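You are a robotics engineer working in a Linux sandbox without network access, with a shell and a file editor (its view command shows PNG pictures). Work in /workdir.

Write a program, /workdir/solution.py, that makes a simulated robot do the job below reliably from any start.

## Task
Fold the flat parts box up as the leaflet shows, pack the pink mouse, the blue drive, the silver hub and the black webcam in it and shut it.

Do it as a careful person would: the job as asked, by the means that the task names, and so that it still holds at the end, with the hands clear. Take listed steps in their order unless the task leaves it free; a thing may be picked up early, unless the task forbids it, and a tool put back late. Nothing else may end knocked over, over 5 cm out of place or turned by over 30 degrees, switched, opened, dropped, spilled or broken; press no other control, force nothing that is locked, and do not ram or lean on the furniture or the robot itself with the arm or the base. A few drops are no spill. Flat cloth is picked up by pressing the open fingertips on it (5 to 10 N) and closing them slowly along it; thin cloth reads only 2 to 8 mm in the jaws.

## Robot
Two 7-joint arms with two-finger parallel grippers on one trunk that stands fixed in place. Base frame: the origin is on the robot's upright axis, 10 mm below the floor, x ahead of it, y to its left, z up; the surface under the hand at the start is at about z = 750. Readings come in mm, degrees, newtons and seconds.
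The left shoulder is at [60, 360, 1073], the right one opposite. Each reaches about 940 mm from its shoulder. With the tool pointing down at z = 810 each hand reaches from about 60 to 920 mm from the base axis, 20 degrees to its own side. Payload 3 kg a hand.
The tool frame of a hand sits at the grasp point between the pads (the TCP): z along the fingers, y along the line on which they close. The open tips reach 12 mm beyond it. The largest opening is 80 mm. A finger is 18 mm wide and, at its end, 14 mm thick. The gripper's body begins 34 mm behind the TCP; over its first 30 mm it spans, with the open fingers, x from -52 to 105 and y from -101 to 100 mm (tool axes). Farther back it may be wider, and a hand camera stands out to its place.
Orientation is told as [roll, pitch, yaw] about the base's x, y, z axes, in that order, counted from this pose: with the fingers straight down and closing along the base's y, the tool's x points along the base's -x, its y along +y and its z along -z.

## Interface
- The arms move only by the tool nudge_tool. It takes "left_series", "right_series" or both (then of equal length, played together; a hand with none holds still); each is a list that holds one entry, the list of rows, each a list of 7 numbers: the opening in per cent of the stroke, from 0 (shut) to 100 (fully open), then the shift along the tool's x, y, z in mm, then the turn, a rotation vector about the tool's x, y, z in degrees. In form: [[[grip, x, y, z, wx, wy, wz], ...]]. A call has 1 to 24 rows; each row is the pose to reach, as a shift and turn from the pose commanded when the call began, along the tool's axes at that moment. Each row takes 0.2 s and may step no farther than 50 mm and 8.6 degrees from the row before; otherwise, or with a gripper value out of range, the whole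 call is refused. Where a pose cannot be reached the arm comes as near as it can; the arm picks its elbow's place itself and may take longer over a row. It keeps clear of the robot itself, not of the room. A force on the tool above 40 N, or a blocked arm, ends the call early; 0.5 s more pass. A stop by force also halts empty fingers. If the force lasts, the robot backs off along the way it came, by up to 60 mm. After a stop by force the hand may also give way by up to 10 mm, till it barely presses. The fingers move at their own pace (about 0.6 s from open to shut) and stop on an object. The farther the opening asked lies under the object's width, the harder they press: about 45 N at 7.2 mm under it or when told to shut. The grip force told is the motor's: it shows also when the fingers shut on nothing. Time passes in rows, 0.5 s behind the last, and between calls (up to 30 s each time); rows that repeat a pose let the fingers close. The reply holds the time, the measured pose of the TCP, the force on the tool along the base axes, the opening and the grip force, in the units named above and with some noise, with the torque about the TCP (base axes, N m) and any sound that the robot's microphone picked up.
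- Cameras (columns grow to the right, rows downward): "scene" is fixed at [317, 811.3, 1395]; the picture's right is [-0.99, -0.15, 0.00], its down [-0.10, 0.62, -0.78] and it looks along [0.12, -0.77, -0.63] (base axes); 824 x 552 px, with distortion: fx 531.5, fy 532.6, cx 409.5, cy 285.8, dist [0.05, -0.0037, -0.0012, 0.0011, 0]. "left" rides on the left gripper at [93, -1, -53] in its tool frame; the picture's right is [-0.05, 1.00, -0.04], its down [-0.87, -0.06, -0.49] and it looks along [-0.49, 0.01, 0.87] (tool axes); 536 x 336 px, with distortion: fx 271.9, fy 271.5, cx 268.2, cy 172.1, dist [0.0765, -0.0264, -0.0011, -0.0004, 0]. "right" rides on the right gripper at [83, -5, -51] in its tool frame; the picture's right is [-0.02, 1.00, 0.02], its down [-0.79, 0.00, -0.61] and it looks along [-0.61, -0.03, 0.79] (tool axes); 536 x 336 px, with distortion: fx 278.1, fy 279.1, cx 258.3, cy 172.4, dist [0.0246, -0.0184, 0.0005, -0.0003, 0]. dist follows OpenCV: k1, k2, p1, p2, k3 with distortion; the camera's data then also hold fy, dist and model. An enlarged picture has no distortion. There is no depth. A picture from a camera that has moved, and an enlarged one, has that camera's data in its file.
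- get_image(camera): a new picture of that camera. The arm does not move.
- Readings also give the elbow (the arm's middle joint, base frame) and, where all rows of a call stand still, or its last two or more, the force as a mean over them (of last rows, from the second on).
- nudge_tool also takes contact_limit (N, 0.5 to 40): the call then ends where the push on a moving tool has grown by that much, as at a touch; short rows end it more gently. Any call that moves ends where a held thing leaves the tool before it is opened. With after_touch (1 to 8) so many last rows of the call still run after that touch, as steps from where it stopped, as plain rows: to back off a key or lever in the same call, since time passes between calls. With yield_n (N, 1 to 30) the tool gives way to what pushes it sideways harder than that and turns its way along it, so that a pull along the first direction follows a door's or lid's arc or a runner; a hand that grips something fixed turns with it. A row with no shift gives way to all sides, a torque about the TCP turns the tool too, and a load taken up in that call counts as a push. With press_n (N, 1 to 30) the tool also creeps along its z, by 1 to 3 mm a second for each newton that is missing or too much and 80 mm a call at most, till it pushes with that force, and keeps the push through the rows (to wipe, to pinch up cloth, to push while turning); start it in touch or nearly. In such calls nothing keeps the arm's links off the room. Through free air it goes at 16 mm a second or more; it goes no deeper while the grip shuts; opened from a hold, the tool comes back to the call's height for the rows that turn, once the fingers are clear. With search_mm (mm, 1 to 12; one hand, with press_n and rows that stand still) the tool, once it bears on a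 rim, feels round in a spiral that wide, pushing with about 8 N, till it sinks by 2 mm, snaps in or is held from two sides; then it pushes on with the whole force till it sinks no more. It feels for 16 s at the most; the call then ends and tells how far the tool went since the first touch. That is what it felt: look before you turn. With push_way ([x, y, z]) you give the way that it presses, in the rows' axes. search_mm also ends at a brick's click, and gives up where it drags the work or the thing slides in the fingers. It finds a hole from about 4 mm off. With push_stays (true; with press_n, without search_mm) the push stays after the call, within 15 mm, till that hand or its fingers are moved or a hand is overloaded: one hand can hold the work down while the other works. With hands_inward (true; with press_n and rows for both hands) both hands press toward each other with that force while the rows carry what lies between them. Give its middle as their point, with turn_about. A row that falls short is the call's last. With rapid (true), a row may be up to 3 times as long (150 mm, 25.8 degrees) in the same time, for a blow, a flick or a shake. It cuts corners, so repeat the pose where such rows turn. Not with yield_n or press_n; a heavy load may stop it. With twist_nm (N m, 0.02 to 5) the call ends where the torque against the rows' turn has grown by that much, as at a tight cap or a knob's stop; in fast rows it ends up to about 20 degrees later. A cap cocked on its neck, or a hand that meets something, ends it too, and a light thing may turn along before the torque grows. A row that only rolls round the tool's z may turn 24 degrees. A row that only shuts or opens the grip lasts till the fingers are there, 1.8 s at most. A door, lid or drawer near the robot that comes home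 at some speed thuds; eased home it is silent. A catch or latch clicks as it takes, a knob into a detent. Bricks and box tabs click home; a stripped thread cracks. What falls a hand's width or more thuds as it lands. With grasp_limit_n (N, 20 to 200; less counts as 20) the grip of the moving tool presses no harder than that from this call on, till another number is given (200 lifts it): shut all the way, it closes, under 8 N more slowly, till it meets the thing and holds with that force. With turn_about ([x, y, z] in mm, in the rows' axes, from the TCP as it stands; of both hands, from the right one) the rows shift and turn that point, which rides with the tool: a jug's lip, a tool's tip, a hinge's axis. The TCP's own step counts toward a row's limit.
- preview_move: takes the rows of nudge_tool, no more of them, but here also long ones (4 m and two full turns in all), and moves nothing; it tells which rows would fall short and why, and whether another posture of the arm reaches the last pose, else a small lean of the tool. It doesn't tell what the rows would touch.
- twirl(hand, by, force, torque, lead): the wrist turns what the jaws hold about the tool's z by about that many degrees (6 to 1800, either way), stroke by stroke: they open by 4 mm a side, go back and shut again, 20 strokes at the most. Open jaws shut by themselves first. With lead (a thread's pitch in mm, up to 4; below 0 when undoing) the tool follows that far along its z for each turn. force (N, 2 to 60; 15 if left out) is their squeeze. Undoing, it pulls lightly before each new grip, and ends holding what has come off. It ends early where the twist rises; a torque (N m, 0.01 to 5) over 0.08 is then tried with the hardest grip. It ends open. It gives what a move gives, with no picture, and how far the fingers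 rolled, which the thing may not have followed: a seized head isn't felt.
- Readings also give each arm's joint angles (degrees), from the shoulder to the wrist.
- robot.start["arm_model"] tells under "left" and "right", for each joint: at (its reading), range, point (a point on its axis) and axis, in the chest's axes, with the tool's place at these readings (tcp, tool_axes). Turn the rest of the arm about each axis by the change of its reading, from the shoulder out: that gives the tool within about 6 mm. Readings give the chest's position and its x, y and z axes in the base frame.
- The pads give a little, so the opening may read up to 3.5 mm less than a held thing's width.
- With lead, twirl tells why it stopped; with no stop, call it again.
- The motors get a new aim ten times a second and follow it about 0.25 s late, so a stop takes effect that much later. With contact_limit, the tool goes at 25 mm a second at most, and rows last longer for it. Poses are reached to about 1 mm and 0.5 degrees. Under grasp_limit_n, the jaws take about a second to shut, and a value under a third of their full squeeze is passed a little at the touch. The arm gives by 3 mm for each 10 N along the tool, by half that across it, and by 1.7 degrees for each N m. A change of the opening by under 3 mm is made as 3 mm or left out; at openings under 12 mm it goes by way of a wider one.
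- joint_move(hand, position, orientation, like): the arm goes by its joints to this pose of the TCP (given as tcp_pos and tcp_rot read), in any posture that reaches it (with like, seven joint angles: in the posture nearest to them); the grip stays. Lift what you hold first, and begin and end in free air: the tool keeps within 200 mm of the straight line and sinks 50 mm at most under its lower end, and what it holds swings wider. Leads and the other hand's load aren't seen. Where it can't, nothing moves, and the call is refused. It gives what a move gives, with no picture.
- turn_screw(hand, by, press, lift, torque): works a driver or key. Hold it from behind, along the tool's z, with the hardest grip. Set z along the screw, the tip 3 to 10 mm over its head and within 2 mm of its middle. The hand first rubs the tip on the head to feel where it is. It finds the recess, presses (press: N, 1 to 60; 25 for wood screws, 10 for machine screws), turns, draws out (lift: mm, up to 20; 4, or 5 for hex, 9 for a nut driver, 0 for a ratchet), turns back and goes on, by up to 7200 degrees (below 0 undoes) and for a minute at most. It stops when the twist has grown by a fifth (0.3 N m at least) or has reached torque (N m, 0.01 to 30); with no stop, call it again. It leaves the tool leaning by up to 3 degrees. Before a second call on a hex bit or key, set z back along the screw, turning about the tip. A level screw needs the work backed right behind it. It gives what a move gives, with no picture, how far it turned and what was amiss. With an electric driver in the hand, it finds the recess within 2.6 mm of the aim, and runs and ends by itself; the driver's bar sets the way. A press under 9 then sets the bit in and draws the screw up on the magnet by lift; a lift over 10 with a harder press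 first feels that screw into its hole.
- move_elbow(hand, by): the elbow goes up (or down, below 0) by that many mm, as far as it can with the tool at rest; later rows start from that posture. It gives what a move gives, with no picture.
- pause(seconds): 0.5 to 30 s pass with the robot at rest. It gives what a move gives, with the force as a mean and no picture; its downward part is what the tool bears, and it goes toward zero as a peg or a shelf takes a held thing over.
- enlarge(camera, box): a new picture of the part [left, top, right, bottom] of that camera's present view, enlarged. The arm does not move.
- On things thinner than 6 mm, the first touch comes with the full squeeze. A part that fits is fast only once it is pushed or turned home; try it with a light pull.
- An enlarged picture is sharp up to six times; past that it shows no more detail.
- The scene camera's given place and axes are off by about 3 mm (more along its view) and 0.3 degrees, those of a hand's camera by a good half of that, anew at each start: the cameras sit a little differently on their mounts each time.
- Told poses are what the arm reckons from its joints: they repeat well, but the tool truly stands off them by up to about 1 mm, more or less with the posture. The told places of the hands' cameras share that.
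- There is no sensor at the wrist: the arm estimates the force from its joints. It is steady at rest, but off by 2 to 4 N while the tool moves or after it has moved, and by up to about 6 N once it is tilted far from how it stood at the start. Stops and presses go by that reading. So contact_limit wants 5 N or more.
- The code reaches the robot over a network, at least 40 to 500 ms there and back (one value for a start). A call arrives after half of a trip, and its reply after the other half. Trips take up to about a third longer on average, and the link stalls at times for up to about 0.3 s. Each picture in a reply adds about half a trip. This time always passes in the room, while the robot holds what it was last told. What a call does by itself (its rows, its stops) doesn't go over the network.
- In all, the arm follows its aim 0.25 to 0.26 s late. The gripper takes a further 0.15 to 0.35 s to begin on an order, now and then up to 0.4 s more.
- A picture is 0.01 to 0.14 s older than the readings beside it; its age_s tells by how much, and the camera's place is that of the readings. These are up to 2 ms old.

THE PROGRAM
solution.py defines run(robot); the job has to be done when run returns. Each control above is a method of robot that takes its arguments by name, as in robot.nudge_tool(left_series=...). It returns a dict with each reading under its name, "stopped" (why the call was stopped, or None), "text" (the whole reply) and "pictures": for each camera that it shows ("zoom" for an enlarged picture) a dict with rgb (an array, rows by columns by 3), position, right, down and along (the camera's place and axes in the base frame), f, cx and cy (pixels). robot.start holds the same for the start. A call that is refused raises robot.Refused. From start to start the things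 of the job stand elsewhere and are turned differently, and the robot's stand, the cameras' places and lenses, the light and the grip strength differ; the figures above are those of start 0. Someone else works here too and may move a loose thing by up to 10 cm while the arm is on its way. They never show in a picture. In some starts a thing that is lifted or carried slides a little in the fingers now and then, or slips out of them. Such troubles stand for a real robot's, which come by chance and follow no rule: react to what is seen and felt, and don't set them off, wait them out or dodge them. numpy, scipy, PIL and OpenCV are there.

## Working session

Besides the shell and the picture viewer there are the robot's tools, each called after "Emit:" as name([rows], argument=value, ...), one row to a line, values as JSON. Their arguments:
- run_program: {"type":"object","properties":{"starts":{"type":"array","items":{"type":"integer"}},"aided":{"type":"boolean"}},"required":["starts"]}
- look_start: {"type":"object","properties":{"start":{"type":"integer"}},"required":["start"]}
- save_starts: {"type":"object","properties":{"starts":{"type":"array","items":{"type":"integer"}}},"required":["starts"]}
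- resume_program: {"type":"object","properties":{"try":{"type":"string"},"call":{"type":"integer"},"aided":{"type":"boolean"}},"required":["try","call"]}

Start 0 reads:
clock: 0.0
left_tcp_pos: [654.6, 195.4, 985.9]
left_tcp_rot: [0.0, 0.0, 0.1]
left_contact_force: [0.0, 0.0, 0.0]
left_ft_torque: [0.0, 0.0, 0.0]
left_finger_gap: 80.0
left_grip_force: 0.0
left_joint angles: [11.1, 16.8, 4.7, 109.3, -1.7, 54.0, 16.6]
left_elbow: [225.1, 321.1, 1351.9]
right_tcp_pos: [451.3, -291.6, 1003.4]
right_tcp_rot: [0.0, 0.0, 0.0]
right_contact_force: [0.0, 0.0, 0.0]
right_ft_torque: [0.0, 0.0, 0.0]
right_finger_gap: 80.0
right_grip_force: 0.1
right_joint angles: [4.9, -21.1, 5.0, 151.6, 2.4, 49.4, 8.0]
right_elbow: [23.0, -356.0, 1397.2]
chest position: [0.0, 0.0, 1073.0]
chest axes: [[1.0, 0.0003, 0.0], [-0.0003, 1.0, 0.0], [0.0, 0.0, 1.0]]
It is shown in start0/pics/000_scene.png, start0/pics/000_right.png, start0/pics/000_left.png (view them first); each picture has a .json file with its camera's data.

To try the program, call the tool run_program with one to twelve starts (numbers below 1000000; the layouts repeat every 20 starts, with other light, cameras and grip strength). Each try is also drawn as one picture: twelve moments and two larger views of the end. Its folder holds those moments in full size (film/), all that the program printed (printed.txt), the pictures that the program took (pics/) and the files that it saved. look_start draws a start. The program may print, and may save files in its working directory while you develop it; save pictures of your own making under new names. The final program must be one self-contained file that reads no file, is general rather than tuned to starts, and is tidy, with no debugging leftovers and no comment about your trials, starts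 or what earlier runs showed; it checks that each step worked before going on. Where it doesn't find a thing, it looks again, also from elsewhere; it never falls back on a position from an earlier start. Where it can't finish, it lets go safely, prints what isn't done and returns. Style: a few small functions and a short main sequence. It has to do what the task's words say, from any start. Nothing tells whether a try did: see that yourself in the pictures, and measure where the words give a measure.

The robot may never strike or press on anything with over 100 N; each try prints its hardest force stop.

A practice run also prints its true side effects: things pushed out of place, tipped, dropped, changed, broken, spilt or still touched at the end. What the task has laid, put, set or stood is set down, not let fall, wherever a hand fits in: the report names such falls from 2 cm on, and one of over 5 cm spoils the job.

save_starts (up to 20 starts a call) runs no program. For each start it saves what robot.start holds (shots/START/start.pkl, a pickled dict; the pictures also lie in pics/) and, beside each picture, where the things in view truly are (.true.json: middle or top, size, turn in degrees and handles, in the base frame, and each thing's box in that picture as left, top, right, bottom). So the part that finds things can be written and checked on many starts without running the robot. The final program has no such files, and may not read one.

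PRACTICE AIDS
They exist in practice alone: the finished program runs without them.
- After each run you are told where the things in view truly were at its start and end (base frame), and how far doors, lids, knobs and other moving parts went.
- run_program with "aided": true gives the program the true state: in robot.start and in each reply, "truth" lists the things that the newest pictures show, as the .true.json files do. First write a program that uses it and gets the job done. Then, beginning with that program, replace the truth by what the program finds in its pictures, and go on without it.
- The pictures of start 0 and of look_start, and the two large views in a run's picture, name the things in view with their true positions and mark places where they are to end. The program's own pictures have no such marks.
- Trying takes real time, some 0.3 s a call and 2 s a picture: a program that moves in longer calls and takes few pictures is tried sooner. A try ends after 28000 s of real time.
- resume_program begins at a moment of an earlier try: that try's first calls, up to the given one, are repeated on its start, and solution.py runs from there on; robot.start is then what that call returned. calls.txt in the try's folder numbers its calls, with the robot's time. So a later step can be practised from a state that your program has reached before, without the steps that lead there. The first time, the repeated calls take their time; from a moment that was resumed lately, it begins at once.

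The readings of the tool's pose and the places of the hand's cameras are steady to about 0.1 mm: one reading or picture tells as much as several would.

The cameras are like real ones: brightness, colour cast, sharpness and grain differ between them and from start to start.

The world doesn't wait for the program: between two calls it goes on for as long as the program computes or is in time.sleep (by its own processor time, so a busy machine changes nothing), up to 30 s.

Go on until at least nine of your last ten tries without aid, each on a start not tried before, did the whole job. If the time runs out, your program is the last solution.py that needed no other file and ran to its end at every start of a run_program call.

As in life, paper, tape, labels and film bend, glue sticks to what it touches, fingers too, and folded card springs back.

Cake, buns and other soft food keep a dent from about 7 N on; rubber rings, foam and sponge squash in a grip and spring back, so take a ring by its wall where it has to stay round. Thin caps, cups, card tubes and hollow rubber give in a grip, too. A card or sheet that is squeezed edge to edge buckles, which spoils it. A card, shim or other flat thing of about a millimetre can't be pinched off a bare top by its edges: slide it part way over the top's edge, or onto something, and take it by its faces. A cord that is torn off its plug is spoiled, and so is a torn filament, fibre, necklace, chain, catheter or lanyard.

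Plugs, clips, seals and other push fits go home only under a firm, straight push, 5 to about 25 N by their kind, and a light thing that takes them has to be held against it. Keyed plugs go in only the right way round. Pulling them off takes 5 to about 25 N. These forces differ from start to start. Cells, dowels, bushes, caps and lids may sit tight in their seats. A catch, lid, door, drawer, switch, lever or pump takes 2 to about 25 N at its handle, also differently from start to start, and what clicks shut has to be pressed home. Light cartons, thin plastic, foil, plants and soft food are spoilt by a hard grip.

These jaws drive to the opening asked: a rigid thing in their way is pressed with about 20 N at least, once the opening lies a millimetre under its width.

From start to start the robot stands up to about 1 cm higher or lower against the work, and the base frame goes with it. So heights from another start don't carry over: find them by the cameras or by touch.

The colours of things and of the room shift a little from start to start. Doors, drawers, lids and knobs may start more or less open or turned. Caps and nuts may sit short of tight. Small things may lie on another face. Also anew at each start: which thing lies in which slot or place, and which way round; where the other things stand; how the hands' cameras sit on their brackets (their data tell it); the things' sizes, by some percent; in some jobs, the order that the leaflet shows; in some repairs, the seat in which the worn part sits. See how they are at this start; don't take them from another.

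```bash
cd /workdir; ls -laR . | head -50; cat start0/pics/*.json
```

```text
.:
total 16
drwxr-xr-x  4 agent agent 4096 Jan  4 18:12 .
drwxr-xr-x 22 root  root  4096 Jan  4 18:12 ..
drwxr-xr-x  2 agent agent 4096 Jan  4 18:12 pics
drwxr-xr-x  3 agent agent 4096 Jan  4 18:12 start0

./pics:
total 8
drwxr-xr-x 2 agent agent 4096 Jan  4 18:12 .
drwxr-xr-x 4 agent agent 4096 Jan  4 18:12 ..

./start0:
total 12
drwxr-xr-x 3 agent agent 4096 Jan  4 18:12 .
drwxr-xr-x 4 agent agent 4096 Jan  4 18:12 ..
drwxr-xr-x 2 agent agent 4096 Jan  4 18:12 pics

./start0/pics:
total 1044
drwxr-xr-x 2 agent agent   4096 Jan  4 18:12 .
drwxr-xr-x 3 agent agent   4096 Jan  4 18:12 ..
-rw-r--r-- 1 agent agent    275 Jan  1  1970 000_left.json
-rw-r--r-- 1 agent agent 269145 Jan  1  1970 000_left.png
-rw-r--r-- 1 agent agent    276 Jan  1  1970 000_right.json
-rw-r--r-- 1 agent agent 225819 Jan  1  1970 000_right.png
-rw-r--r-- 1 agent agent    273 Jan  1  1970 000_scene.json
-rw-r--r-- 1 agent agent 546834 Jan  1  1970 000_scene.png
{"position": [561.0, 193.2, 1038.4], "right": [0.0442, 0.9984, 0.0353], "down": [0.8679, -0.0558, 0.4936], "along": [0.4948, 0.0088, -0.869], "f": 271.9, "cx": 268.2, "cy": 172.1, "fy": 271.5, "dist": [0.0765, -0.0264, -0.0011, -0.0004, 0], "model": "radial", "age_s": 0.049}{"position": [367.3, -297.0, 1053.1], "right": [0.0182, 0.9995, -0.0246], "down": [0.7902, 0.0007, 0.6129], "along": [0.6126, -0.0305, -0.7898], "f": 278.1, "cx": 258.3, "cy": 172.4, "fy": 279.1, "dist": [0.0246, -0.0184, 0.0005, -0.0003, 0], "model": "radial", "age_s": 0.05}{"position": [317.0, 811.3, 1395.0], "right": [-0.9885, -0.1513, 0.0], "down": [-0.095, 0.6207, -0.7783], "along": [0.1178, -0.7693, -0.6279], "f": 531.5, "cx": 409.5, "cy": 285.8, "fy": 532.6, "dist": [0.05, -0.0037, -0.0012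, 0.0011, 0], "model": "radial", "age_s": 0.114}
```

View /workdir/start0/pics/000_scene.png

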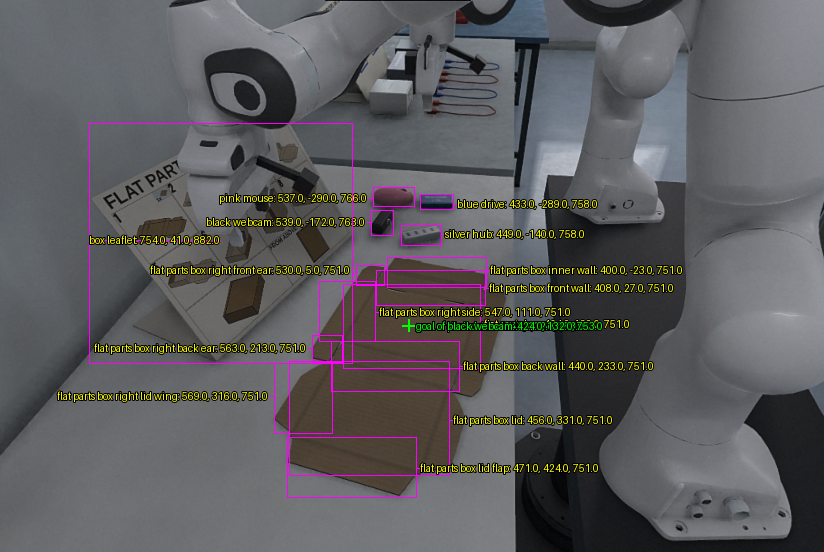

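View /workdir/start0/pics/000_left.png

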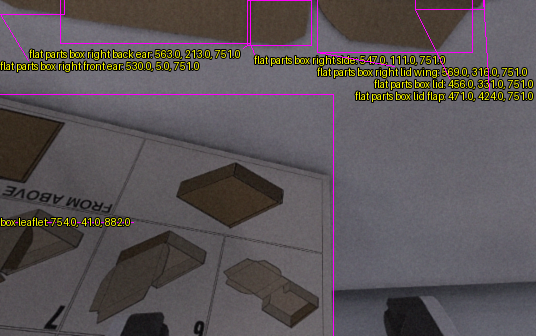

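View /workdir/start0/pics/000_right.png

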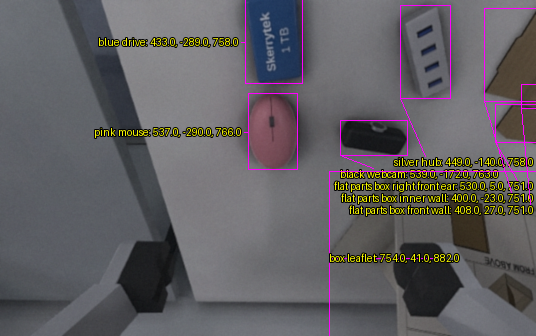

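Emit:
save_starts(starts=[0,1,2,3,4,5,6,7,8,9,10,11,12,13,14,15,16,17,18,19])

```text
shots/0: start.pkl, pics/000_scene.true.json, pics/000_right.true.json, pics/000_left.true.json
shots/1: start.pkl, pics/000_scene.true.json, pics/000_right.true.json, pics/000_left.true.json
shots/2: start.pkl, pics/000_scene.true.json, pics/000_right.true.json, pics/000_left.true.json
shots/3: start.pkl, pics/000_scene.true.json, pics/000_right.true.json, pics/000_left.true.json
shots/4: start.pkl, pics/000_scene.true.json, pics/000_right.true.json, pics/000_left.true.json
shots/5: start.pkl, pics/000_scene.true.json, pics/000_right.true.json, pics/000_left.true.json
shots/6: start.pkl, pics/000_scene.true.json, pics/000_right.true.json, pics/000_left.true.json
shots/7: start.pkl, pics/000_scene.true.json, pics/000_right.true.json, pics/000_left.true.json
shots/8: start.pkl, pics/000_scene.true.json, pics/000_right.true.json, pics/000_left.true.json
shots/9: start.pkl, pics/000_scene.true.json, pics/000_right.true.json, pics/000_left.true.json
shots/10: start.pkl, pics/000_scene.true.json, pics/000_right.true.json, pics/000_left.true.json
shots/11: start.pkl, pics/000_scene.true.json, pics/000_right.true.json, pics/000_left.true.json
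shots/12: start.pkl, pics/000_scene.true.json, pics/000_right.true.json, pics/000_left.true.json
shots/13: start.pkl, pics/000_scene.true.json, pics/000_right.true.json, pics/000_left.true.json
shots/14: start.pkl, pics/000_scene.true.json, pics/000_right.true.json, pics/000_left.true.json
shots/15: start.pkl, pics/000_scene.true.json, pics/000_right.true.json, pics/000_left.true.json
shots/16: start.pkl, pics/000_scene.true.json, pics/000_right.true.json, pics/000_left.true.json
shots/17: start.pkl, pics/000_scene.true.json, pics/000_right.true.json, pics/000_left.true.json
shots/18: start.pkl, pics/000_scene.true.json, pics/000_right.true.json, pics/000_left.true.json
shots/19: start.pkl, pics/000_scene.true.json, pics/000_right.true.json, pics/000_left.true.json
```

```bash
cd /workdir; nproc; free -g; python3 -V; python3 -c "import cv2, scipy, numpy; print(cv2.__version__, scipy.__version__, numpy.__version__)"; pip list 2>/dev/null | head -60; ls shots/0 shots/0/pics; cat shots/0/pics/000_scene.true.json; python3 -c "
import pickle
s=pickle.load(open('shots/0/start.pkl','rb'))
for k,v in s.items():
    if k=='pictures':
        for c,p in v.items(): print(c,{a:(b if a!='rgb' else b.shape) for a,b in p.items()})
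    else: print(k,v)
"
```

```text
2
               total        used        free      shared  buff/cache   available
Mem:               3           0           3           0           0           3
Swap:              0           0           0
Python 3.13.15
4.12.0 1.16.1 2.3.5
shots/0:
pics
start.pkl

shots/0/pics:
000_left.json
000_left.png
000_left.true.json
000_right.json
000_right.png
000_right.true.json
000_scene.json
000_scene.png
000_scene.true.json
{"time_s": 0.0, "things": [{"name": "flat parts box", "centre": [424.0, 130.0, 751.0], "size": [203.0, 163.0, 3.0], "yaw": -9.0, "tilt": 0, "foot_top_z": [750.0, 753.0], "box": [343, 284, 480, 368]}, {"name": "pink mouse", "centre": [537.0, -290.0, 766.0], "size": [57.0, 97.0, 32.0], "yaw": 94.0, "tilt": 0, "foot_top_z": [750.0, 782.0], "box": [373, 187, 414, 206]}, {"name": "flat parts box inside", "top": [424.0, 132.0, 753.0], "size": [176.0, 126.0], "yaw": -9.0}, {"name": "blue drive", "centre": [433.0, -289.0, 758.0], "size": [77.0, 46.0, 16.0], "yaw": -172.0, "tilt": 0, "foot_top_z": [750.0, 765.0], "box": [420, 194, 453, 209]}, {"name": "silver hub", "centre": [449.0, -140.0, 758.0], "size": [83.0, 28.0, 17.0], "yaw": -151.0, "tilt": 0, "foot_top_z": [750.0, 767.0], "box": [401, 225, 441, 245]}, {"name": "black webcam", "centre": [539.0, -172.0, 763.0], "size": [72.0, 30.0, 26.0], "yaw": -101.0, "tilt": 0, "foot_top_z": [750.0, 776.0], "box": [371, 210, 393, 235]}, {"name": "box leaflet", "centre": [754.0, 41.0, 882.0], "size": [420.0, 193.0, 265.0], "yaw": -108.0, "tilt": 0, "foot_top_z": [750.0, 1015.0], "box": [89, 123, 352, 363]}, {"name": "flat parts box right back ear", "centre": [563.0, 213.0, 751.0], "handles": [[562.0, 233.0, 751.0]], "moves": "turns", "axis": [0.99, -0.16, 0.0], "pivot": [559.0, 188.0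, 751.0], "now": 0.0, "shut_open": [90.0, 0.0], "box": [312, 335, 342, 362]}, {"name": "flat parts box right side", "centre": [547.0, 111.0, 751.0], "moves": "turns", "axis": [-0.16, -0.99, 0.0], "pivot": [524.0, 114.0, 751.0], "now": 0.0, "shut_open": [90.0, 0.0], "box": [319, 281, 375, 341]}, {"name": "flat parts box right lid wing", "centre": [569.0, 316.0, 751.0], "handles": [[582.0, 324.0, 751.0]], "moves": "turns", "axis": [-0.16, -0.99, 0.0], "pivot": [552.0, 316.0, 751.0], "now": 0.0, "shut_open": [90.0, 0.0], "box": [274, 363, 332, 433]}, {"name": "flat parts box back wall", "centre": [440.0, 233.0, 751.0], "moves": "turns", "axis": [0.99, -0.16, 0.0], "pivot": [437.0, 211.0, 751.0], "now": -0.0, "shut_open": [90.0, 0.0], "box": [331, 341, 459, 391]}, {"name": "flat parts box right front ear", "centre": [530.0, 5.0, 751.0], "handles": [[522.0, -16.0, 751.0]], "moves": "turns", "axis": [-0.99, 0.16, 0.0], "pivot": [535.0, 34.0, 751.0], "now": -0.0, "shut_open": [90.0, 0.0], "box": [356, 265, 384, 285]}, {"name": "flat parts box lid", "centre": [456.0, 331.0, 751.0], "moves": "turns", "axis": [0.99, -0.16, 0.0], "pivot": [444.0, 255.0, 751.0], "now": 0.0, "shut_open": [90.0, 0.0], "box": [289, 361, 449, 475]}, {"name": "flat parts box inner wall", "centre": [400.0, -23.0, 751.0], "handles": [[397.0, -37.0, 751.0]], "moves": "turns", "axis": [-0.99, 0.16, 0.0], "pivot": [403.0, -1.0, 751.0], "now": 0.0, "shut_open": [90.0, 0.0], "box": [387, 257, 486, 287]}, {"name": "flat parts box lid flap", "centre": [471.0, 424.0, 751.0], "handles": [[472.0, 435.0, 751.0]], "moves": "turns", "axis": [0.99, -0.16, 0.0], "pivot": [468.0, 406.0, 751.0], "now": 0.0, "shut_open": [90.0, 0.0], "box": [287, 437, 416, 497]}, {"name": "flat parts box front wall", "centre": [408.0, 27.0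, 751.0], "moves": "turns", "axis": [-0.99, 0.16, 0.0], "pivot": [411.0, 50.0, 751.0], "now": -0.0, "shut_open": [90.0, 0.0], "box": [376, 270, 485, 305]}]}stopped None
text clock: 0.0
left_tcp_pos: [654.6, 195.4, 985.9]
left_tcp_rot: [0.0, 0.0, 0.1]
left_contact_force: [0.0, 0.0, 0.0]
left_ft_torque: [0.0, 0.0, 0.0]
left_finger_gap: 80.0
left_grip_force: 0.0
left_joint angles: [11.1, 16.8, 4.7, 109.3, -1.7, 54.0, 16.6]
left_elbow: [225.1, 321.1, 1351.9]
right_tcp_pos: [451.3, -291.6, 1003.4]
right_tcp_rot: [0.0, 0.0, 0.0]
right_contact_force: [0.0, 0.0, 0.0]
right_ft_torque: [0.0, 0.0, 0.0]
right_finger_gap: 80.0
right_grip_force: 0.1
right_joint angles: [4.9, -21.1, 5.0, 151.6, 2.4, 49.4, 8.0]
right_elbow: [23.0, -356.0, 1397.2]
chest position: [0.0, 0.0, 1073.0]
chest axes: [[1.0, 0.0003, 0.0], [-0.0003, 1.0, 0.0], [0.0, 0.0, 1.0]]
clock 0.0
left_tcp_pos [654.6, 195.4, 985.9]
left_tcp_rot [0.0, 0.0, 0.1]
left_contact_force [0.0, 0.0, 0.0]
left_ft_torque [0.0, 0.0, 0.0]
left_finger_gap 80.0
left_grip_force 0.0
left_joint angles [11.1, 16.8, 4.7, 109.3, -1.7, 54.0, 16.6]
left_elbow [225.1, 321.1, 1351.9]
right_tcp_pos [451.3, -291.6, 1003.4]
right_tcp_rot [0.0, 0.0, 0.0]
right_contact_force [0.0, 0.0, 0.0]
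right_ft_torque [0.0, 0.0, 0.0]
right_finger_gap 80.0
right_grip_force 0.1
right_joint angles [4.9, -21.1, 5.0, 151.6, 2.4, 49.4, 8.0]
right_elbow [23.0, -356.0, 1397.2]
chest position [0.0, 0.0, 1073.0]
chest axes [[1.0, 0.0003, 0.0], [-0.0003, 1.0, 0.0], [0.0, 0.0, 1.0]]
scene {'position': array([ 317. ,  811.3, 1395. ]), 'right': array([-0.9885, -0.1513,  0.    ]), 'down': array([-0.095 ,  0.6207, -0.7783]), 'along': array([ 0.1178, -0.7693, -0.6279]), 'f': 531.5, 'cx': 409.5, 'cy': 285.8, 'fy': 532.6, 'dist': array([ 0.05  , -0.0037, -0.0012,  0.0011,  0.    ]), 'model': 'radial', 'age_s': 0.114, 'rgb': (552, 824, 3)}
right {'position': array([ 367.3, -297. , 1053.1]), 'right': array([ 0.0182,  0.9995, -0.0246]), 'down': array([7.902e-01, 7.000e-04, 6.129e-01]), 'along': array([ 0.6126, -0.0305, -0.7898]), 'f': 278.1, 'cx': 258.3, 'cy': 172.4, 'fy': 279.1, 'dist': array([ 0.0246, -0.0184,  0.0005, -0.0003,  0.    ]), 'model': 'radial', 'age_s': 0.05, 'rgb': (336, 536, 3)}
left {'position': array([ 561. ,  193.2, 1038.4]), 'right': array([0.0442, 0.9984, 0.0353]), 'down': array([ 0.8679, -0.0558,  0.4936]), 'along': array([ 0.4948,  0.0088, -0.869 ]), 'f': 271.9, 'cx': 268.2, 'cy': 172.1, 'fy': 271.5, 'dist': array([ 0.0765, -0.0264, -0.0011, -0.0004,  0.    ]), 'model': 'radial', 'age_s': 0.049, 'rgb': (336, 536, 3)}
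arm_model {'left': {'at': [11.08, 16.79, 4.71, 109.25, -1.67, 54.0, 16.64], 'range': [[-164.0, 164.0], [-99.0, 99.0], [-164.0, 164.0], [6.0, 174.0], [-164.0, 164.0], [-33.0, 179.0], [-209.0, 119.0]], 'point': [[60.0, 360.0, 0.0], [60.0, 360.0, 0.0], [149.6, 342.4, 302.5], [225.5, 320.7, 278.8], [570.5, 220.5, 119.9], [570.5, 220.5, 119.9], [654.8, 195.3, 12.9]], 'axis': [[0.0, 0.0, -1.0], [0.1922, 0.9813, 0.0], [-0.2836, 0.0555, -0.9573], [0.2688, 0.9629, -0.0237], [-0.7755, 0.231, 0.5875], [0.2854, 0.9584, -0.0001], [-0.0002, 0.0002, 1.0]], 'slides': [False, False, False, False, False, False, False], 'tcp': [654.9, 195.3, -87.1], 'tool_axes': [[-1.0, -0.001, -0.0002], [-0.001, 1.0, -0.0002], [0.0002, -0.0002, -1.0]]}, 'right': {'at': [4.9, -21.08, 5.04, 151.6, 2.4, 49.42, 8.04], 'range': [[-164.0, 164.0], [-99.0, 99.0], [-164.0, 164.0], [6.0, 174.0], [-164.0, 164.0], [-33.0, 179.0], [-209.0, 119.0]], 'point': [[60.0, -360.0, 0.0], [60.0, -360.0, 0.0], [-53.2, -369.7, 294.9], [22.5, -355.9, 324.4], [363.9, -304.2, 137.3], [363.9, -304.2, 137.3], [451.1, -291.8, 30.3]], 'axis': [[0.0, 0.0, 1.0], [-0.0854, 0.9963, 0.0], [-0.3583, -0.0307, 0.9331], [-0.1668, 0.9855, -0.0316], [0.7521, 0.1064, -0.6504], [-0.1399, 0.9902, 0.0002], [0.0, 0.0002, -1.0]], 'slides': [False, False, False, False, False, False, False], 'tcp': [451.1, -291.8, -69.7], 'tool_axes': [[-1.0, -0.0001, 0.0], [-0.0001, 1.0, 0.0002], [0.0, 0.0002, -1.0]]}}
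```

```bash
cd /workdir; mkdir -p dev; cat > dev/sum.py <<'E'
import json,pickle
for i in range(20):
    s=pickle.load(open(f'shots/{i}/start.pkl','rb'))
    T={}
    for c in ['scene','left','right']:
        for t in json.load(open(f'shots/{i}/pics/000_{c}.true.json'))['things']: T[t['name']]=t
    print('==',i,s['left_tcp_pos'],s['left_tcp_rot'],s['right_tcp_pos'],s['pictures']['scene']['position'],s['pictures']['scene']['f'],s['chest position'],s['arm_model']['left']['point'][0])
    for n,t in T.items():
        if 'size' in t: print('   ',n,t.get('centre',t.get('top')),t['size'],t['yaw'],t.get('tilt'),t.get('foot_top_z'))
    print('   ',[n[15:] for n,t in T.items() if 'size' not in t])
E
python3 dev/sum.py
python3 -c "
import cv2,numpy as np
for k in range(2):
    ims=[cv2.resize(cv2.imread(f'shots/{i}/pics/000_scene.png'),(618,414),interpolation=cv2.INTER_AREA) for i in range(k*9,k*9+9)]
    cv2.imwrite(f'pics/m{k}.png',np.vstack([np.hstack(ims[j*3:j*3+3]) for j in range(3)]))
"
```

```text
== 0 [654.6, 195.4, 985.9] [0.0, 0.0, 0.1] [451.3, -291.6, 1003.4] [ 317.   811.3 1395. ] 531.5 [0.0, 0.0, 1073.0] [60.0, 360.0, 0.0]
    flat parts box [424.0, 130.0, 751.0] [203.0, 163.0, 3.0] -9.0 0 [750.0, 753.0]
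    pink mouse [537.0, -290.0, 766.0] [57.0, 97.0, 32.0] 94.0 0 [750.0, 782.0]
    flat parts box inside [424.0, 132.0, 753.0] [176.0, 126.0] -9.0 None None
    blue drive [433.0, -289.0, 758.0] [77.0, 46.0, 16.0] -172.0 0 [750.0, 765.0]
    silver hub [449.0, -140.0, 758.0] [83.0, 28.0, 17.0] -151.0 0 [750.0, 767.0]
    black webcam [539.0, -172.0, 763.0] [72.0, 30.0, 26.0] -101.0 0 [750.0, 776.0]
    box leaflet [754.0, 41.0, 882.0] [420.0, 193.0, 265.0] -108.0 0 [750.0, 1015.0]
    ['right back ear', 'right side', 'right lid wing', 'back wall', 'right front ear', 'lid', 'inner wall', 'lid flap', 'front wall']
== 1 [479.9, 73.8, 1045.6] [0.0, 0.0, 0.0] [548.9, -298.0, 1044.8] [ 293.8  690.1 1536.6] 637.9 [-0.0, -0.0, 1072.9] [60.0, 360.0, 0.0]
    flat parts box [618.0, 72.0, 736.0] [203.0, 163.0, 3.0] 11.0 0 [735.0, 738.0]
    pink mouse [644.0, -190.0, 749.0] [55.0, 93.0, 28.0] 68.0 0 [735.0, 763.0]
    flat parts box inside [618.0, 73.0, 738.0] [176.0, 126.0] 11.0 None None
    blue drive [450.0, -144.0, 744.0] [79.0, 47.0, 18.0] -64.0 0 [735.0, 753.0]
    silver hub [668.0, -310.0, 744.0] [86.0, 29.0, 19.0] -136.0 0 [735.0, 754.0]
    black webcam [473.0, -292.0, 747.0] [70.0, 30.0, 25.0] -49.0 0 [735.0, 759.0]
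    ['left side', 'left back ear', 'left front ear', 'back wall', 'left lid wing', 'front wall', 'wall top', 'lid', 'inner wall', 'right side']
== 2 [666.2, 158.0, 977.8] [0.0, 0.0, 0.1] [544.1, -333.4, 1048.1] [ 345.3  785.4 1452.2] 526.6 [0.2, -0.1, 1072.9] [60.0, 360.0, 0.0]
    flat parts box [616.0, 100.0, 738.0] [203.0, 163.0, 3.0] 21.0 0 [737.0, 740.0]
    pink mouse [461.0, -157.0, 752.0] [50.0, 85.0, 30.0] -139.0 0 [737.0, 767.0]
    flat parts box inside [616.0, 102.0, 740.0] [176.0, 126.0] 21.0 None None
    blue drive [570.0, -201.0, 745.0] [71.0, 43.0, 16.0] -138.0 0 [737.0, 753.0]
    silver hub [607.0, -281.0, 745.0] [85.0, 29.0, 17.0] -22.0 0 [737.0, 754.0]
    black webcam [425.0, -291.0, 750.0] [71.0, 30.0, 26.0] -49.0 0 [737.0, 763.0]
    box leaflet [933.0, 114.0, 870.0] [420.0, 193.0, 265.0] -95.0 0 [737.0, 1002.0]
    ['right side', 'right back ear', 'back wall', 'right front ear', 'front wall', 'right lid wing', 'lid', 'wall top', 'left side']
== 3 [408.5, 39.3, 1073.1] [0.0, 0.0, 0.0] [409.0, -311.0, 992.1] [ 286.   736.7 1480.4] 529.4 [-0.2, 0.1, 1072.9] [60.0, 360.0, 0.0]
    flat parts box [506.0, 78.0, 740.0] [203.0, 163.0, 3.0] 26.0 0 [738.0, 741.0]
    pink mouse [375.0, -348.0, 755.0] [55.0, 94.0, 32.0] -32.0 0 [738.0, 771.0]
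    flat parts box inside [505.0, 80.0, 741.0] [176.0, 126.0] 26.0 None None
    blue drive [548.0, -223.0, 747.0] [79.0, 48.0, 18.0] -169.0 0 [738.0, 756.0]
    silver hub [495.0, -293.0, 748.0] [88.0, 30.0, 19.0] 111.0 0 [738.0, 757.0]
    black webcam [394.0, -160.0, 752.0] [72.0, 30.0, 28.0] 155.0 0 [738.0, 766.0]
    ['left side', 'left back ear', 'left front ear', 'back wall', 'front wall', 'wall top', 'inner wall', 'left lid wing', 'lid', 'right side']
== 4 [529.6, 251.2, 983.6] [0.0, 0.0, 0.0] [453.4, -253.6, 1010.4] [ 632.8  683.8 1617.5] 504.8 [0.1, -0.2, 1073.0] [60.0, 360.0, 0.0]
    flat parts box [688.0, 201.0, 740.0] [203.0, 163.0, 3.0] -8.0 0 [739.0, 742.0]
    pink mouse [567.0, -206.0, 755.0] [56.0, 96.0, 33.0] 26.0 0 [739.0, 771.0]
    flat parts box inside [688.0, 202.0, 742.0] [176.0, 126.0] -8.0 None None
    blue drive [813.0, -132.0, 747.0] [75.0, 45.0, 16.0] 157.0 0 [739.0, 755.0]
    silver hub [558.0, -101.0, 748.0] [84.0, 29.0, 18.0] -19.0 0 [739.0, 757.0]
    black webcam [678.0, -19.0, 751.0] [69.0, 29.0, 25.0] -13.0 0 [739.0, 763.0]
    ['left side', 'left back ear', 'left front ear', 'back wall', 'left lid wing', 'front wall', 'wall top', 'lid', 'inner wall', 'right side']
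== 5 [483.8, 221.7, 1028.8] [0.0, 0.1, 0.0] [593.5, -255.8, 1075.7] [ 484.3  742.9 1621. ] 467.1 [-0.1, 0.1, 1073.1] [60.0, 360.0, 0.0]
    flat parts box [512.0, 245.0, 739.0] [203.0, 163.0, 3.0] -13.0 0 [738.0, 741.0]
    pink mouse [396.0, -223.0, 754.0] [50.0, 86.0, 32.0] 66.0 0 [738.0, 770.0]
    flat parts box inside [512.0, 247.0, 741.0] [176.0, 126.0] -13.0 None None
    blue drive [602.0, -51.0, 746.0] [77.0, 46.0, 16.0] 83.0 0 [738.0, 754.0]
    silver hub [564.0, -283.0, 747.0] [92.0, 31.0, 17.0] -108.0 0 [738.0, 755.0]
    black webcam [495.0, -42.0, 750.0] [69.0, 29.0, 25.0] -64.0 0 [738.0, 763.0]
    ['front wall', 'wall top', 'left side', 'left front ear', 'inner wall', 'back wall', 'right side', 'right front ear', 'left back ear', 'right back ear']
== 6 [595.6, 234.6, 1062.8] [0.0, 0.0, 0.0] [574.7, -189.5, 1057.9] [ 401.2 1065.1 1742.8] 734.0 [0.0, -0.2, 1073.1] [60.0, 360.0, 0.0]
    flat parts box [587.0, 218.0, 747.0] [203.0, 163.0, 3.0] -11.0 0 [746.0, 749.0]
    pink mouse [399.0, -247.0, 760.0] [55.0, 94.0, 29.0] 4.0 0 [746.0, 774.0]
    flat parts box inside [587.0, 219.0, 749.0] [176.0, 126.0] -11.0 None None
    blue drive [555.0, -117.0, 754.0] [78.0, 47.0, 17.0] -115.0 0 [746.0, 763.0]
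    silver hub [470.0, -36.0, 755.0] [93.0, 32.0, 18.0] -119.0 0 [746.0, 764.0]
    black webcam [652.0, -151.0, 759.0] [70.0, 30.0, 27.0] -47.0 0 [746.0, 773.0]
    ['back wall', 'right side', 'front wall', 'left side', 'right back ear', 'wall top', 'left back ear', 'right front ear', 'inner wall', 'left front ear']
== 7 [562.4, 207.6, 1000.1] [0.0, -0.1, -0.1] [588.0, -195.6, 1056.5] [ -20.4  689.2 1513.7] 741.4 [-0.0, -0.1, 1073.1] [60.0, 360.0, 0.0]
    flat parts box [435.0, 172.0, 733.0] [203.0, 163.0, 3.0] 6.0 0 [731.0, 734.0]
    pink mouse [452.0, -118.0, 746.0] [50.0, 85.0, 30.0] 38.0 0 [731.0, 762.0]
    flat parts box inside [435.0, 173.0, 734.0] [176.0, 126.0] 6.0 None None
    blue drive [638.0, -223.0, 739.0] [73.0, 44.0, 16.0] 153.0 0 [731.0, 747.0]
    silver hub [618.0, -53.0, 740.0] [87.0, 30.0, 18.0] -163.0 0 [731.0, 749.0]
    black webcam [361.0, -118.0, 745.0] [67.0, 28.0, 27.0] 58.0 0 [731.0, 758.0]
    box leaflet [795.0, 184.0, 864.0] [420.0, 193.0, 265.0] -86.0 0 [731.0, 996.0]
    ['right side', 'right back ear', 'right front ear', 'back wall', 'front wall', 'right lid wing', 'wall top', 'inner wall', 'lid']
== 8 [527.3, 121.6, 1042.9] [-0.1, -0.1, 0.0] [560.6, -385.8, 972.5] [ 327.9  661.6 1585.3] 637.8 [-0.2, -0.0, 1073.1] [60.0, 360.0, 0.0]
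    flat parts box [523.0, 68.0, 740.0] [203.0, 163.0, 3.0] -2.0 0 [738.0, 741.0]
    pink mouse [435.0, -171.0, 755.0] [52.0, 89.0, 32.0] -10.0 0 [738.0, 771.0]
    flat parts box inside [523.0, 70.0, 741.0] [176.0, 126.0] -2.0 None None
    blue drive [351.0, -318.0, 747.0] [73.0, 44.0, 17.0] -82.0 0 [738.0, 756.0]
    silver hub [607.0, -319.0, 747.0] [84.0, 29.0, 17.0] 142.0 0 [738.0, 755.0]
    black webcam [309.0, -136.0, 752.0] [74.0, 31.0, 28.0] -48.0 0 [738.0, 766.0]
    ['back wall', 'right back ear', 'right side', 'left back ear', 'left side', 'lid', 'front wall', 'wall top', 'right lid wing', 'left lid wing']
== 9 [507.1, 286.5, 996.5] [0.0, 0.1, 0.2] [675.9, -116.6, 975.4] [  44.   -37.7 2145.6] 756.3 [0.0, 0.1, 1073.1] [60.0, 360.0, 0.0]
    flat parts box [434.0, 261.0, 733.0] [203.0, 163.0, 3.0] 21.0 0 [731.0, 734.0]
    pink mouse [483.0, -56.0, 747.0] [58.0, 99.0, 32.0] 158.0 0 [731.0, 764.0]
    flat parts box inside [434.0, 263.0, 734.0] [176.0, 126.0] 21.0 None None
    blue drive [576.0, -207.0, 739.0] [75.0, 45.0, 16.0] -40.0 0 [731.0, 747.0]
    silver hub [363.0, -105.0, 740.0] [82.0, 28.0, 18.0] 102.0 0 [731.0, 749.0]
    black webcam [345.0, 20.0, 745.0] [72.0, 30.0, 28.0] 89.0 0 [731.0, 759.0]
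    box leaflet [775.0, 163.0, 864.0] [420.0, 193.0, 265.0] -82.0 0 [731.0, 997.0]
    ['right side', 'right front ear', 'right back ear', 'front wall', 'back wall', 'wall top', 'inner wall', 'left side', 'right lid wing']
== 10 [582.2, 249.9, 1008.3] [0.0, 0.0, 0.0] [550.7, -177.1, 982.8] [ 211.1  813.8 1544. ] 560.2 [-0.0, -0.1, 1072.9] [60.0, 360.0, 0.0]
    flat parts box [521.0, 248.0, 749.0] [203.0, 163.0, 3.0] 30.0 0 [748.0, 751.0]
    pink mouse [505.0, -234.0, 763.0] [58.0, 99.0, 31.0] -170.0 0 [748.0, 778.0]
    flat parts box inside [520.0, 249.0, 751.0] [176.0, 126.0] 30.0 None None
    blue drive [659.0, -190.0, 756.0] [80.0, 48.0, 16.0] -14.0 0 [748.0, 764.0]
    silver hub [554.0, -19.0, 757.0] [82.0, 28.0, 18.0] 27.0 0 [748.0, 766.0]
    black webcam [678.0, 35.0, 762.0] [77.0, 33.0, 28.0] -118.0 0 [748.0, 775.0]
    ['right side', 'front wall', 'right front ear', 'wall top', 'inner wall', 'back wall', 'right back ear', 'left side', 'left front ear', 'left back ear']
== 11 [478.0, 232.1, 996.3] [0.0, 0.0, 0.0] [599.1, -185.2, 986.8] [ 126.1  829.3 1380.6] 648.3 [-0.1, 0.2, 1073.0] [60.0, 360.0, 0.0]
    flat parts box [573.0, 190.0, 733.0] [203.0, 163.0, 3.0] 10.0 0 [732.0, 735.0]
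    pink mouse [528.0, -128.0, 747.0] [56.0, 94.0, 30.0] -86.0 0 [732.0, 762.0]
    flat parts box inside [573.0, 192.0, 735.0] [176.0, 126.0] 10.0 None None
    blue drive [747.0, -191.0, 740.0] [77.0, 46.0, 17.0] -134.0 0 [732.0, 749.0]
    silver hub [471.0, -184.0, 741.0] [86.0, 29.0, 19.0] 165.0 0 [732.0, 750.0]
    black webcam [502.0, -36.0, 744.0] [72.0, 30.0, 24.0] -43.0 0 [732.0, 756.0]
    ['left back ear', 'left side', 'back wall', 'left lid wing', 'left front ear', 'lid', 'front wall', 'wall top', 'inner wall', 'right back ear']
== 12 [417.3, 326.0, 1054.1] [0.0, 0.0, 0.1] [629.9, -197.5, 994.0] [ 224.8 -317.1 1629.8] 734.0 [-0.0, -0.0, 1073.0] [60.0, 360.0, 0.0]
    flat parts box [391.0, 219.0, 740.0] [203.0, 163.0, 3.0] 3.0 0 [738.0, 741.0]
    pink mouse [449.0, -101.0, 755.0] [50.0, 85.0, 33.0] -125.0 0 [738.0, 771.0]
    flat parts box inside [391.0, 221.0, 741.0] [176.0, 126.0] 3.0 None None
    blue drive [458.0, -7.0, 747.0] [78.0, 47.0, 17.0] -22.0 0 [738.0, 755.0]
    silver hub [618.0, -48.0, 747.0] [90.0, 31.0, 18.0] -4.0 0 [738.0, 756.0]
    black webcam [589.0, 109.0, 752.0] [74.0, 31.0, 27.0] 20.0 0 [738.0, 765.0]
    ['back wall', 'right back ear', 'lid', 'right lid wing', 'right side', 'left back ear', 'left lid wing', 'left side', 'lid flap', 'front wall']
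== 13 [618.0, 276.4, 1067.7] [0.0, 0.0, 0.0] [528.1, -245.3, 1062.5] [ 309.2  736.3 1532.6] 530.1 [0.0, -0.1, 1073.1] [60.0, 360.0, 0.0]
    flat parts box [526.0, 209.0, 736.0] [203.0, 163.0, 3.0] 0.0 0 [734.0, 737.0]
    pink mouse [547.0, -215.0, 749.0] [56.0, 95.0, 30.0] -137.0 0 [734.0, 764.0]
    flat parts box inside [526.0, 211.0, 737.0] [176.0, 126.0] 0.0 None None
    blue drive [591.0, -72.0, 743.0] [71.0, 42.0, 17.0] 83.0 0 [734.0, 752.0]
    silver hub [462.0, -30.0, 743.0] [86.0, 29.0, 18.0] -172.0 0 [734.0, 753.0]
    black webcam [462.0, -137.0, 747.0] [69.0, 29.0, 26.0] 110.0 0 [734.0, 760.0]
    box leaflet [861.0, 247.0, 867.0] [420.0, 193.0, 265.0] -88.0 0 [734.0, 1000.0]
    ['right back ear', 'right side', 'back wall', 'right lid wing', 'lid', 'right front ear', 'front wall', 'wall top', 'left back ear']
== 14 [598.8, 155.4, 1076.1] [0.0, 0.0, 0.0] [540.9, -329.7, 1012.1] [  95.8  832.2 1357.8] 610.5 [0.2, -0.1, 1073.0] [60.0, 360.0, 0.0]
    flat parts box [458.0, 160.0, 745.0] [203.0, 163.0, 3.0] -8.0 0 [743.0, 746.0]
    pink mouse [379.0, -285.0, 759.0] [54.0, 91.0, 31.0] -151.0 0 [743.0, 774.0]
    flat parts box inside [459.0, 162.0, 746.0] [176.0, 126.0] -8.0 None None
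    blue drive [465.0, -179.0, 752.0] [78.0, 47.0, 17.0] 73.0 0 [743.0, 760.0]
    silver hub [340.0, -162.0, 752.0] [84.0, 29.0, 17.0] 83.0 0 [743.0, 760.0]
    black webcam [654.0, -156.0, 756.0] [70.0, 29.0, 26.0] 141.0 0 [743.0, 769.0]
    box leaflet [772.0, 241.0, 876.0] [420.0, 193.0, 265.0] -85.0 0 [743.0, 1009.0]
    ['right side', 'right back ear', 'right front ear', 'back wall', 'front wall', 'right lid wing', 'wall top', 'inner wall', 'lid']
== 15 [598.7, 244.7, 1084.6] [0.0, 0.0, 0.0] [634.6, -225.9, 1033.5] [ 339.7  820.3 1470.1] 536.2 [0.0, 0.1, 1072.9] [60.0, 360.0, 0.0]
    flat parts box [583.0, 200.0, 748.0] [203.0, 163.0, 3.0] 56.0 0 [746.0, 749.0]
    pink mouse [664.0, -153.0, 760.0] [55.0, 93.0, 28.0] 27.0 0 [746.0, 775.0]
    flat parts box inside [581.0, 201.0, 749.0] [176.0, 126.0] 56.0 None None
    blue drive [748.0, -90.0, 755.0] [80.0, 48.0, 17.0] -114.0 0 [746.0, 763.0]
    silver hub [642.0, -46.0, 756.0] [84.0, 29.0, 19.0] 67.0 0 [746.0, 765.0]
    black webcam [508.0, -176.0, 759.0] [77.0, 33.0, 26.0] 42.0 0 [746.0, 772.0]
    ['right side', 'back wall', 'right back ear', 'front wall', 'right front ear', 'wall top', 'left side', 'inner wall', 'left back ear', 'lid']
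== 16 [596.2, 269.8, 1030.6] [0.0, 0.0, 0.0] [539.0, -183.6, 1027.7] [ 119.4  690.  1519.8] 539.4 [0.1, -0.0, 1073.0] [60.0, 360.0, 0.0]
    flat parts box [560.0, 222.0, 746.0] [203.0, 163.0, 3.0] 36.0 0 [744.0, 747.0]
    pink mouse [633.0, -204.0, 759.0] [54.0, 92.0, 30.0] -68.0 0 [744.0, 774.0]
    flat parts box inside [559.0, 223.0, 747.0] [176.0, 126.0] 36.0 None None
    blue drive [522.0, -35.0, 753.0] [76.0, 46.0, 16.0] -16.0 0 [744.0, 761.0]
    silver hub [666.0, -88.0, 754.0] [89.0, 30.0, 19.0] 84.0 0 [744.0, 763.0]
    black webcam [490.0, -149.0, 757.0] [70.0, 30.0, 26.0] -169.0 0 [744.0, 770.0]
    box leaflet [865.0, 224.0, 877.0] [420.0, 193.0, 265.0] -79.0 0 [744.0, 1010.0]
    ['right side', 'back wall', 'right back ear', 'front wall', 'right front ear', 'wall top', 'left side', 'inner wall', 'lid']
== 17 [624.4, 136.9, 1056.3] [0.0, 0.0, 0.0] [554.9, -407.1, 1072.2] [ 391.4  738.8 1397.3] 618.0 [0.1, 0.0, 1072.8] [60.0, 360.0, 0.0]
    flat parts box [518.0, 16.0, 740.0] [203.0, 163.0, 3.0] -23.0 0 [739.0, 742.0]
    pink mouse [631.0, -185.0, 754.0] [52.0, 88.0, 31.0] 101.0 0 [739.0, 769.0]
    flat parts box inside [519.0, 18.0, 742.0] [176.0, 126.0] -23.0 None None
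    blue drive [373.0, -176.0, 747.0] [78.0, 47.0, 17.0] -147.0 0 [739.0, 756.0]
    silver hub [588.0, -366.0, 747.0] [88.0, 30.0, 17.0] -155.0 0 [739.0, 756.0]
    black webcam [405.0, -311.0, 752.0] [67.0, 29.0, 26.0] -49.0 0 [739.0, 765.0]
    box leaflet [858.0, -88.0, 872.0] [420.0, 193.0, 265.0] -99.0 0 [739.0, 1004.0]
    ['back wall', 'lid', 'right lid wing', 'right back ear', 'lid flap', 'right side', 'left lid wing', 'left back ear', 'left side']
== 18 [399.9, 331.7, 1031.1] [0.0, 0.0, 0.0] [580.6, -119.4, 1025.9] [-113.7 1037.8 1631.3] 756.3 [0.2, 0.1, 1072.9] [60.0, 360.0, 0.0]
    flat parts box [489.0, 289.0, 749.0] [203.0, 163.0, 3.0] 3.0 0 [747.0, 750.0]
    pink mouse [360.0, 57.0, 763.0] [54.0, 92.0, 31.0] -171.0 0 [747.0, 778.0]
    flat parts box inside [489.0, 291.0, 750.0] [176.0, 126.0] 3.0 None None
    blue drive [541.0, 39.0, 755.0] [77.0, 46.0, 16.0] -10.0 0 [747.0, 763.0]
    silver hub [467.0, -138.0, 756.0] [90.0, 31.0, 19.0] 119.0 0 [747.0, 766.0]
    black webcam [627.0, 33.0, 760.0] [70.0, 30.0, 25.0] -67.0 0 [747.0, 772.0]
    ['left side', 'left back ear', 'back wall', 'left front ear', 'left lid wing', 'front wall', 'lid', 'wall top', 'right side', 'right back ear']
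== 19 [483.8, 235.1, 1030.2] [0.0, 0.0, 0.0] [673.8, -117.5, 1045.3] [  48.2  829.8 1327.3] 659.9 [0.1, -0.0, 1073.0] [60.0, 360.0, 0.0]
    flat parts box [489.0, 233.0, 746.0] [203.0, 163.0, 3.0] -5.0 0 [745.0, 748.0]
    pink mouse [491.0, -108.0, 761.0] [54.0, 92.0, 31.0] -3.0 0 [745.0, 776.0]
    flat parts box inside [489.0, 235.0, 748.0] [176.0, 126.0] -5.0 None None
    blue drive [434.0, 4.0, 753.0] [70.0, 42.0, 17.0] -40.0 0 [745.0, 762.0]
    silver hub [394.0, -79.0, 753.0] [92.0, 31.0, 17.0] -39.0 0 [745.0, 762.0]
    black webcam [662.0, -43.0, 758.0] [76.0, 32.0, 27.0] -126.0 0 [745.0, 772.0]
    ['back wall', 'front wall', 'left side', 'right side', 'wall top', 'left back ear', 'inner wall', 'left front ear', 'right back ear', 'right front ear']
```

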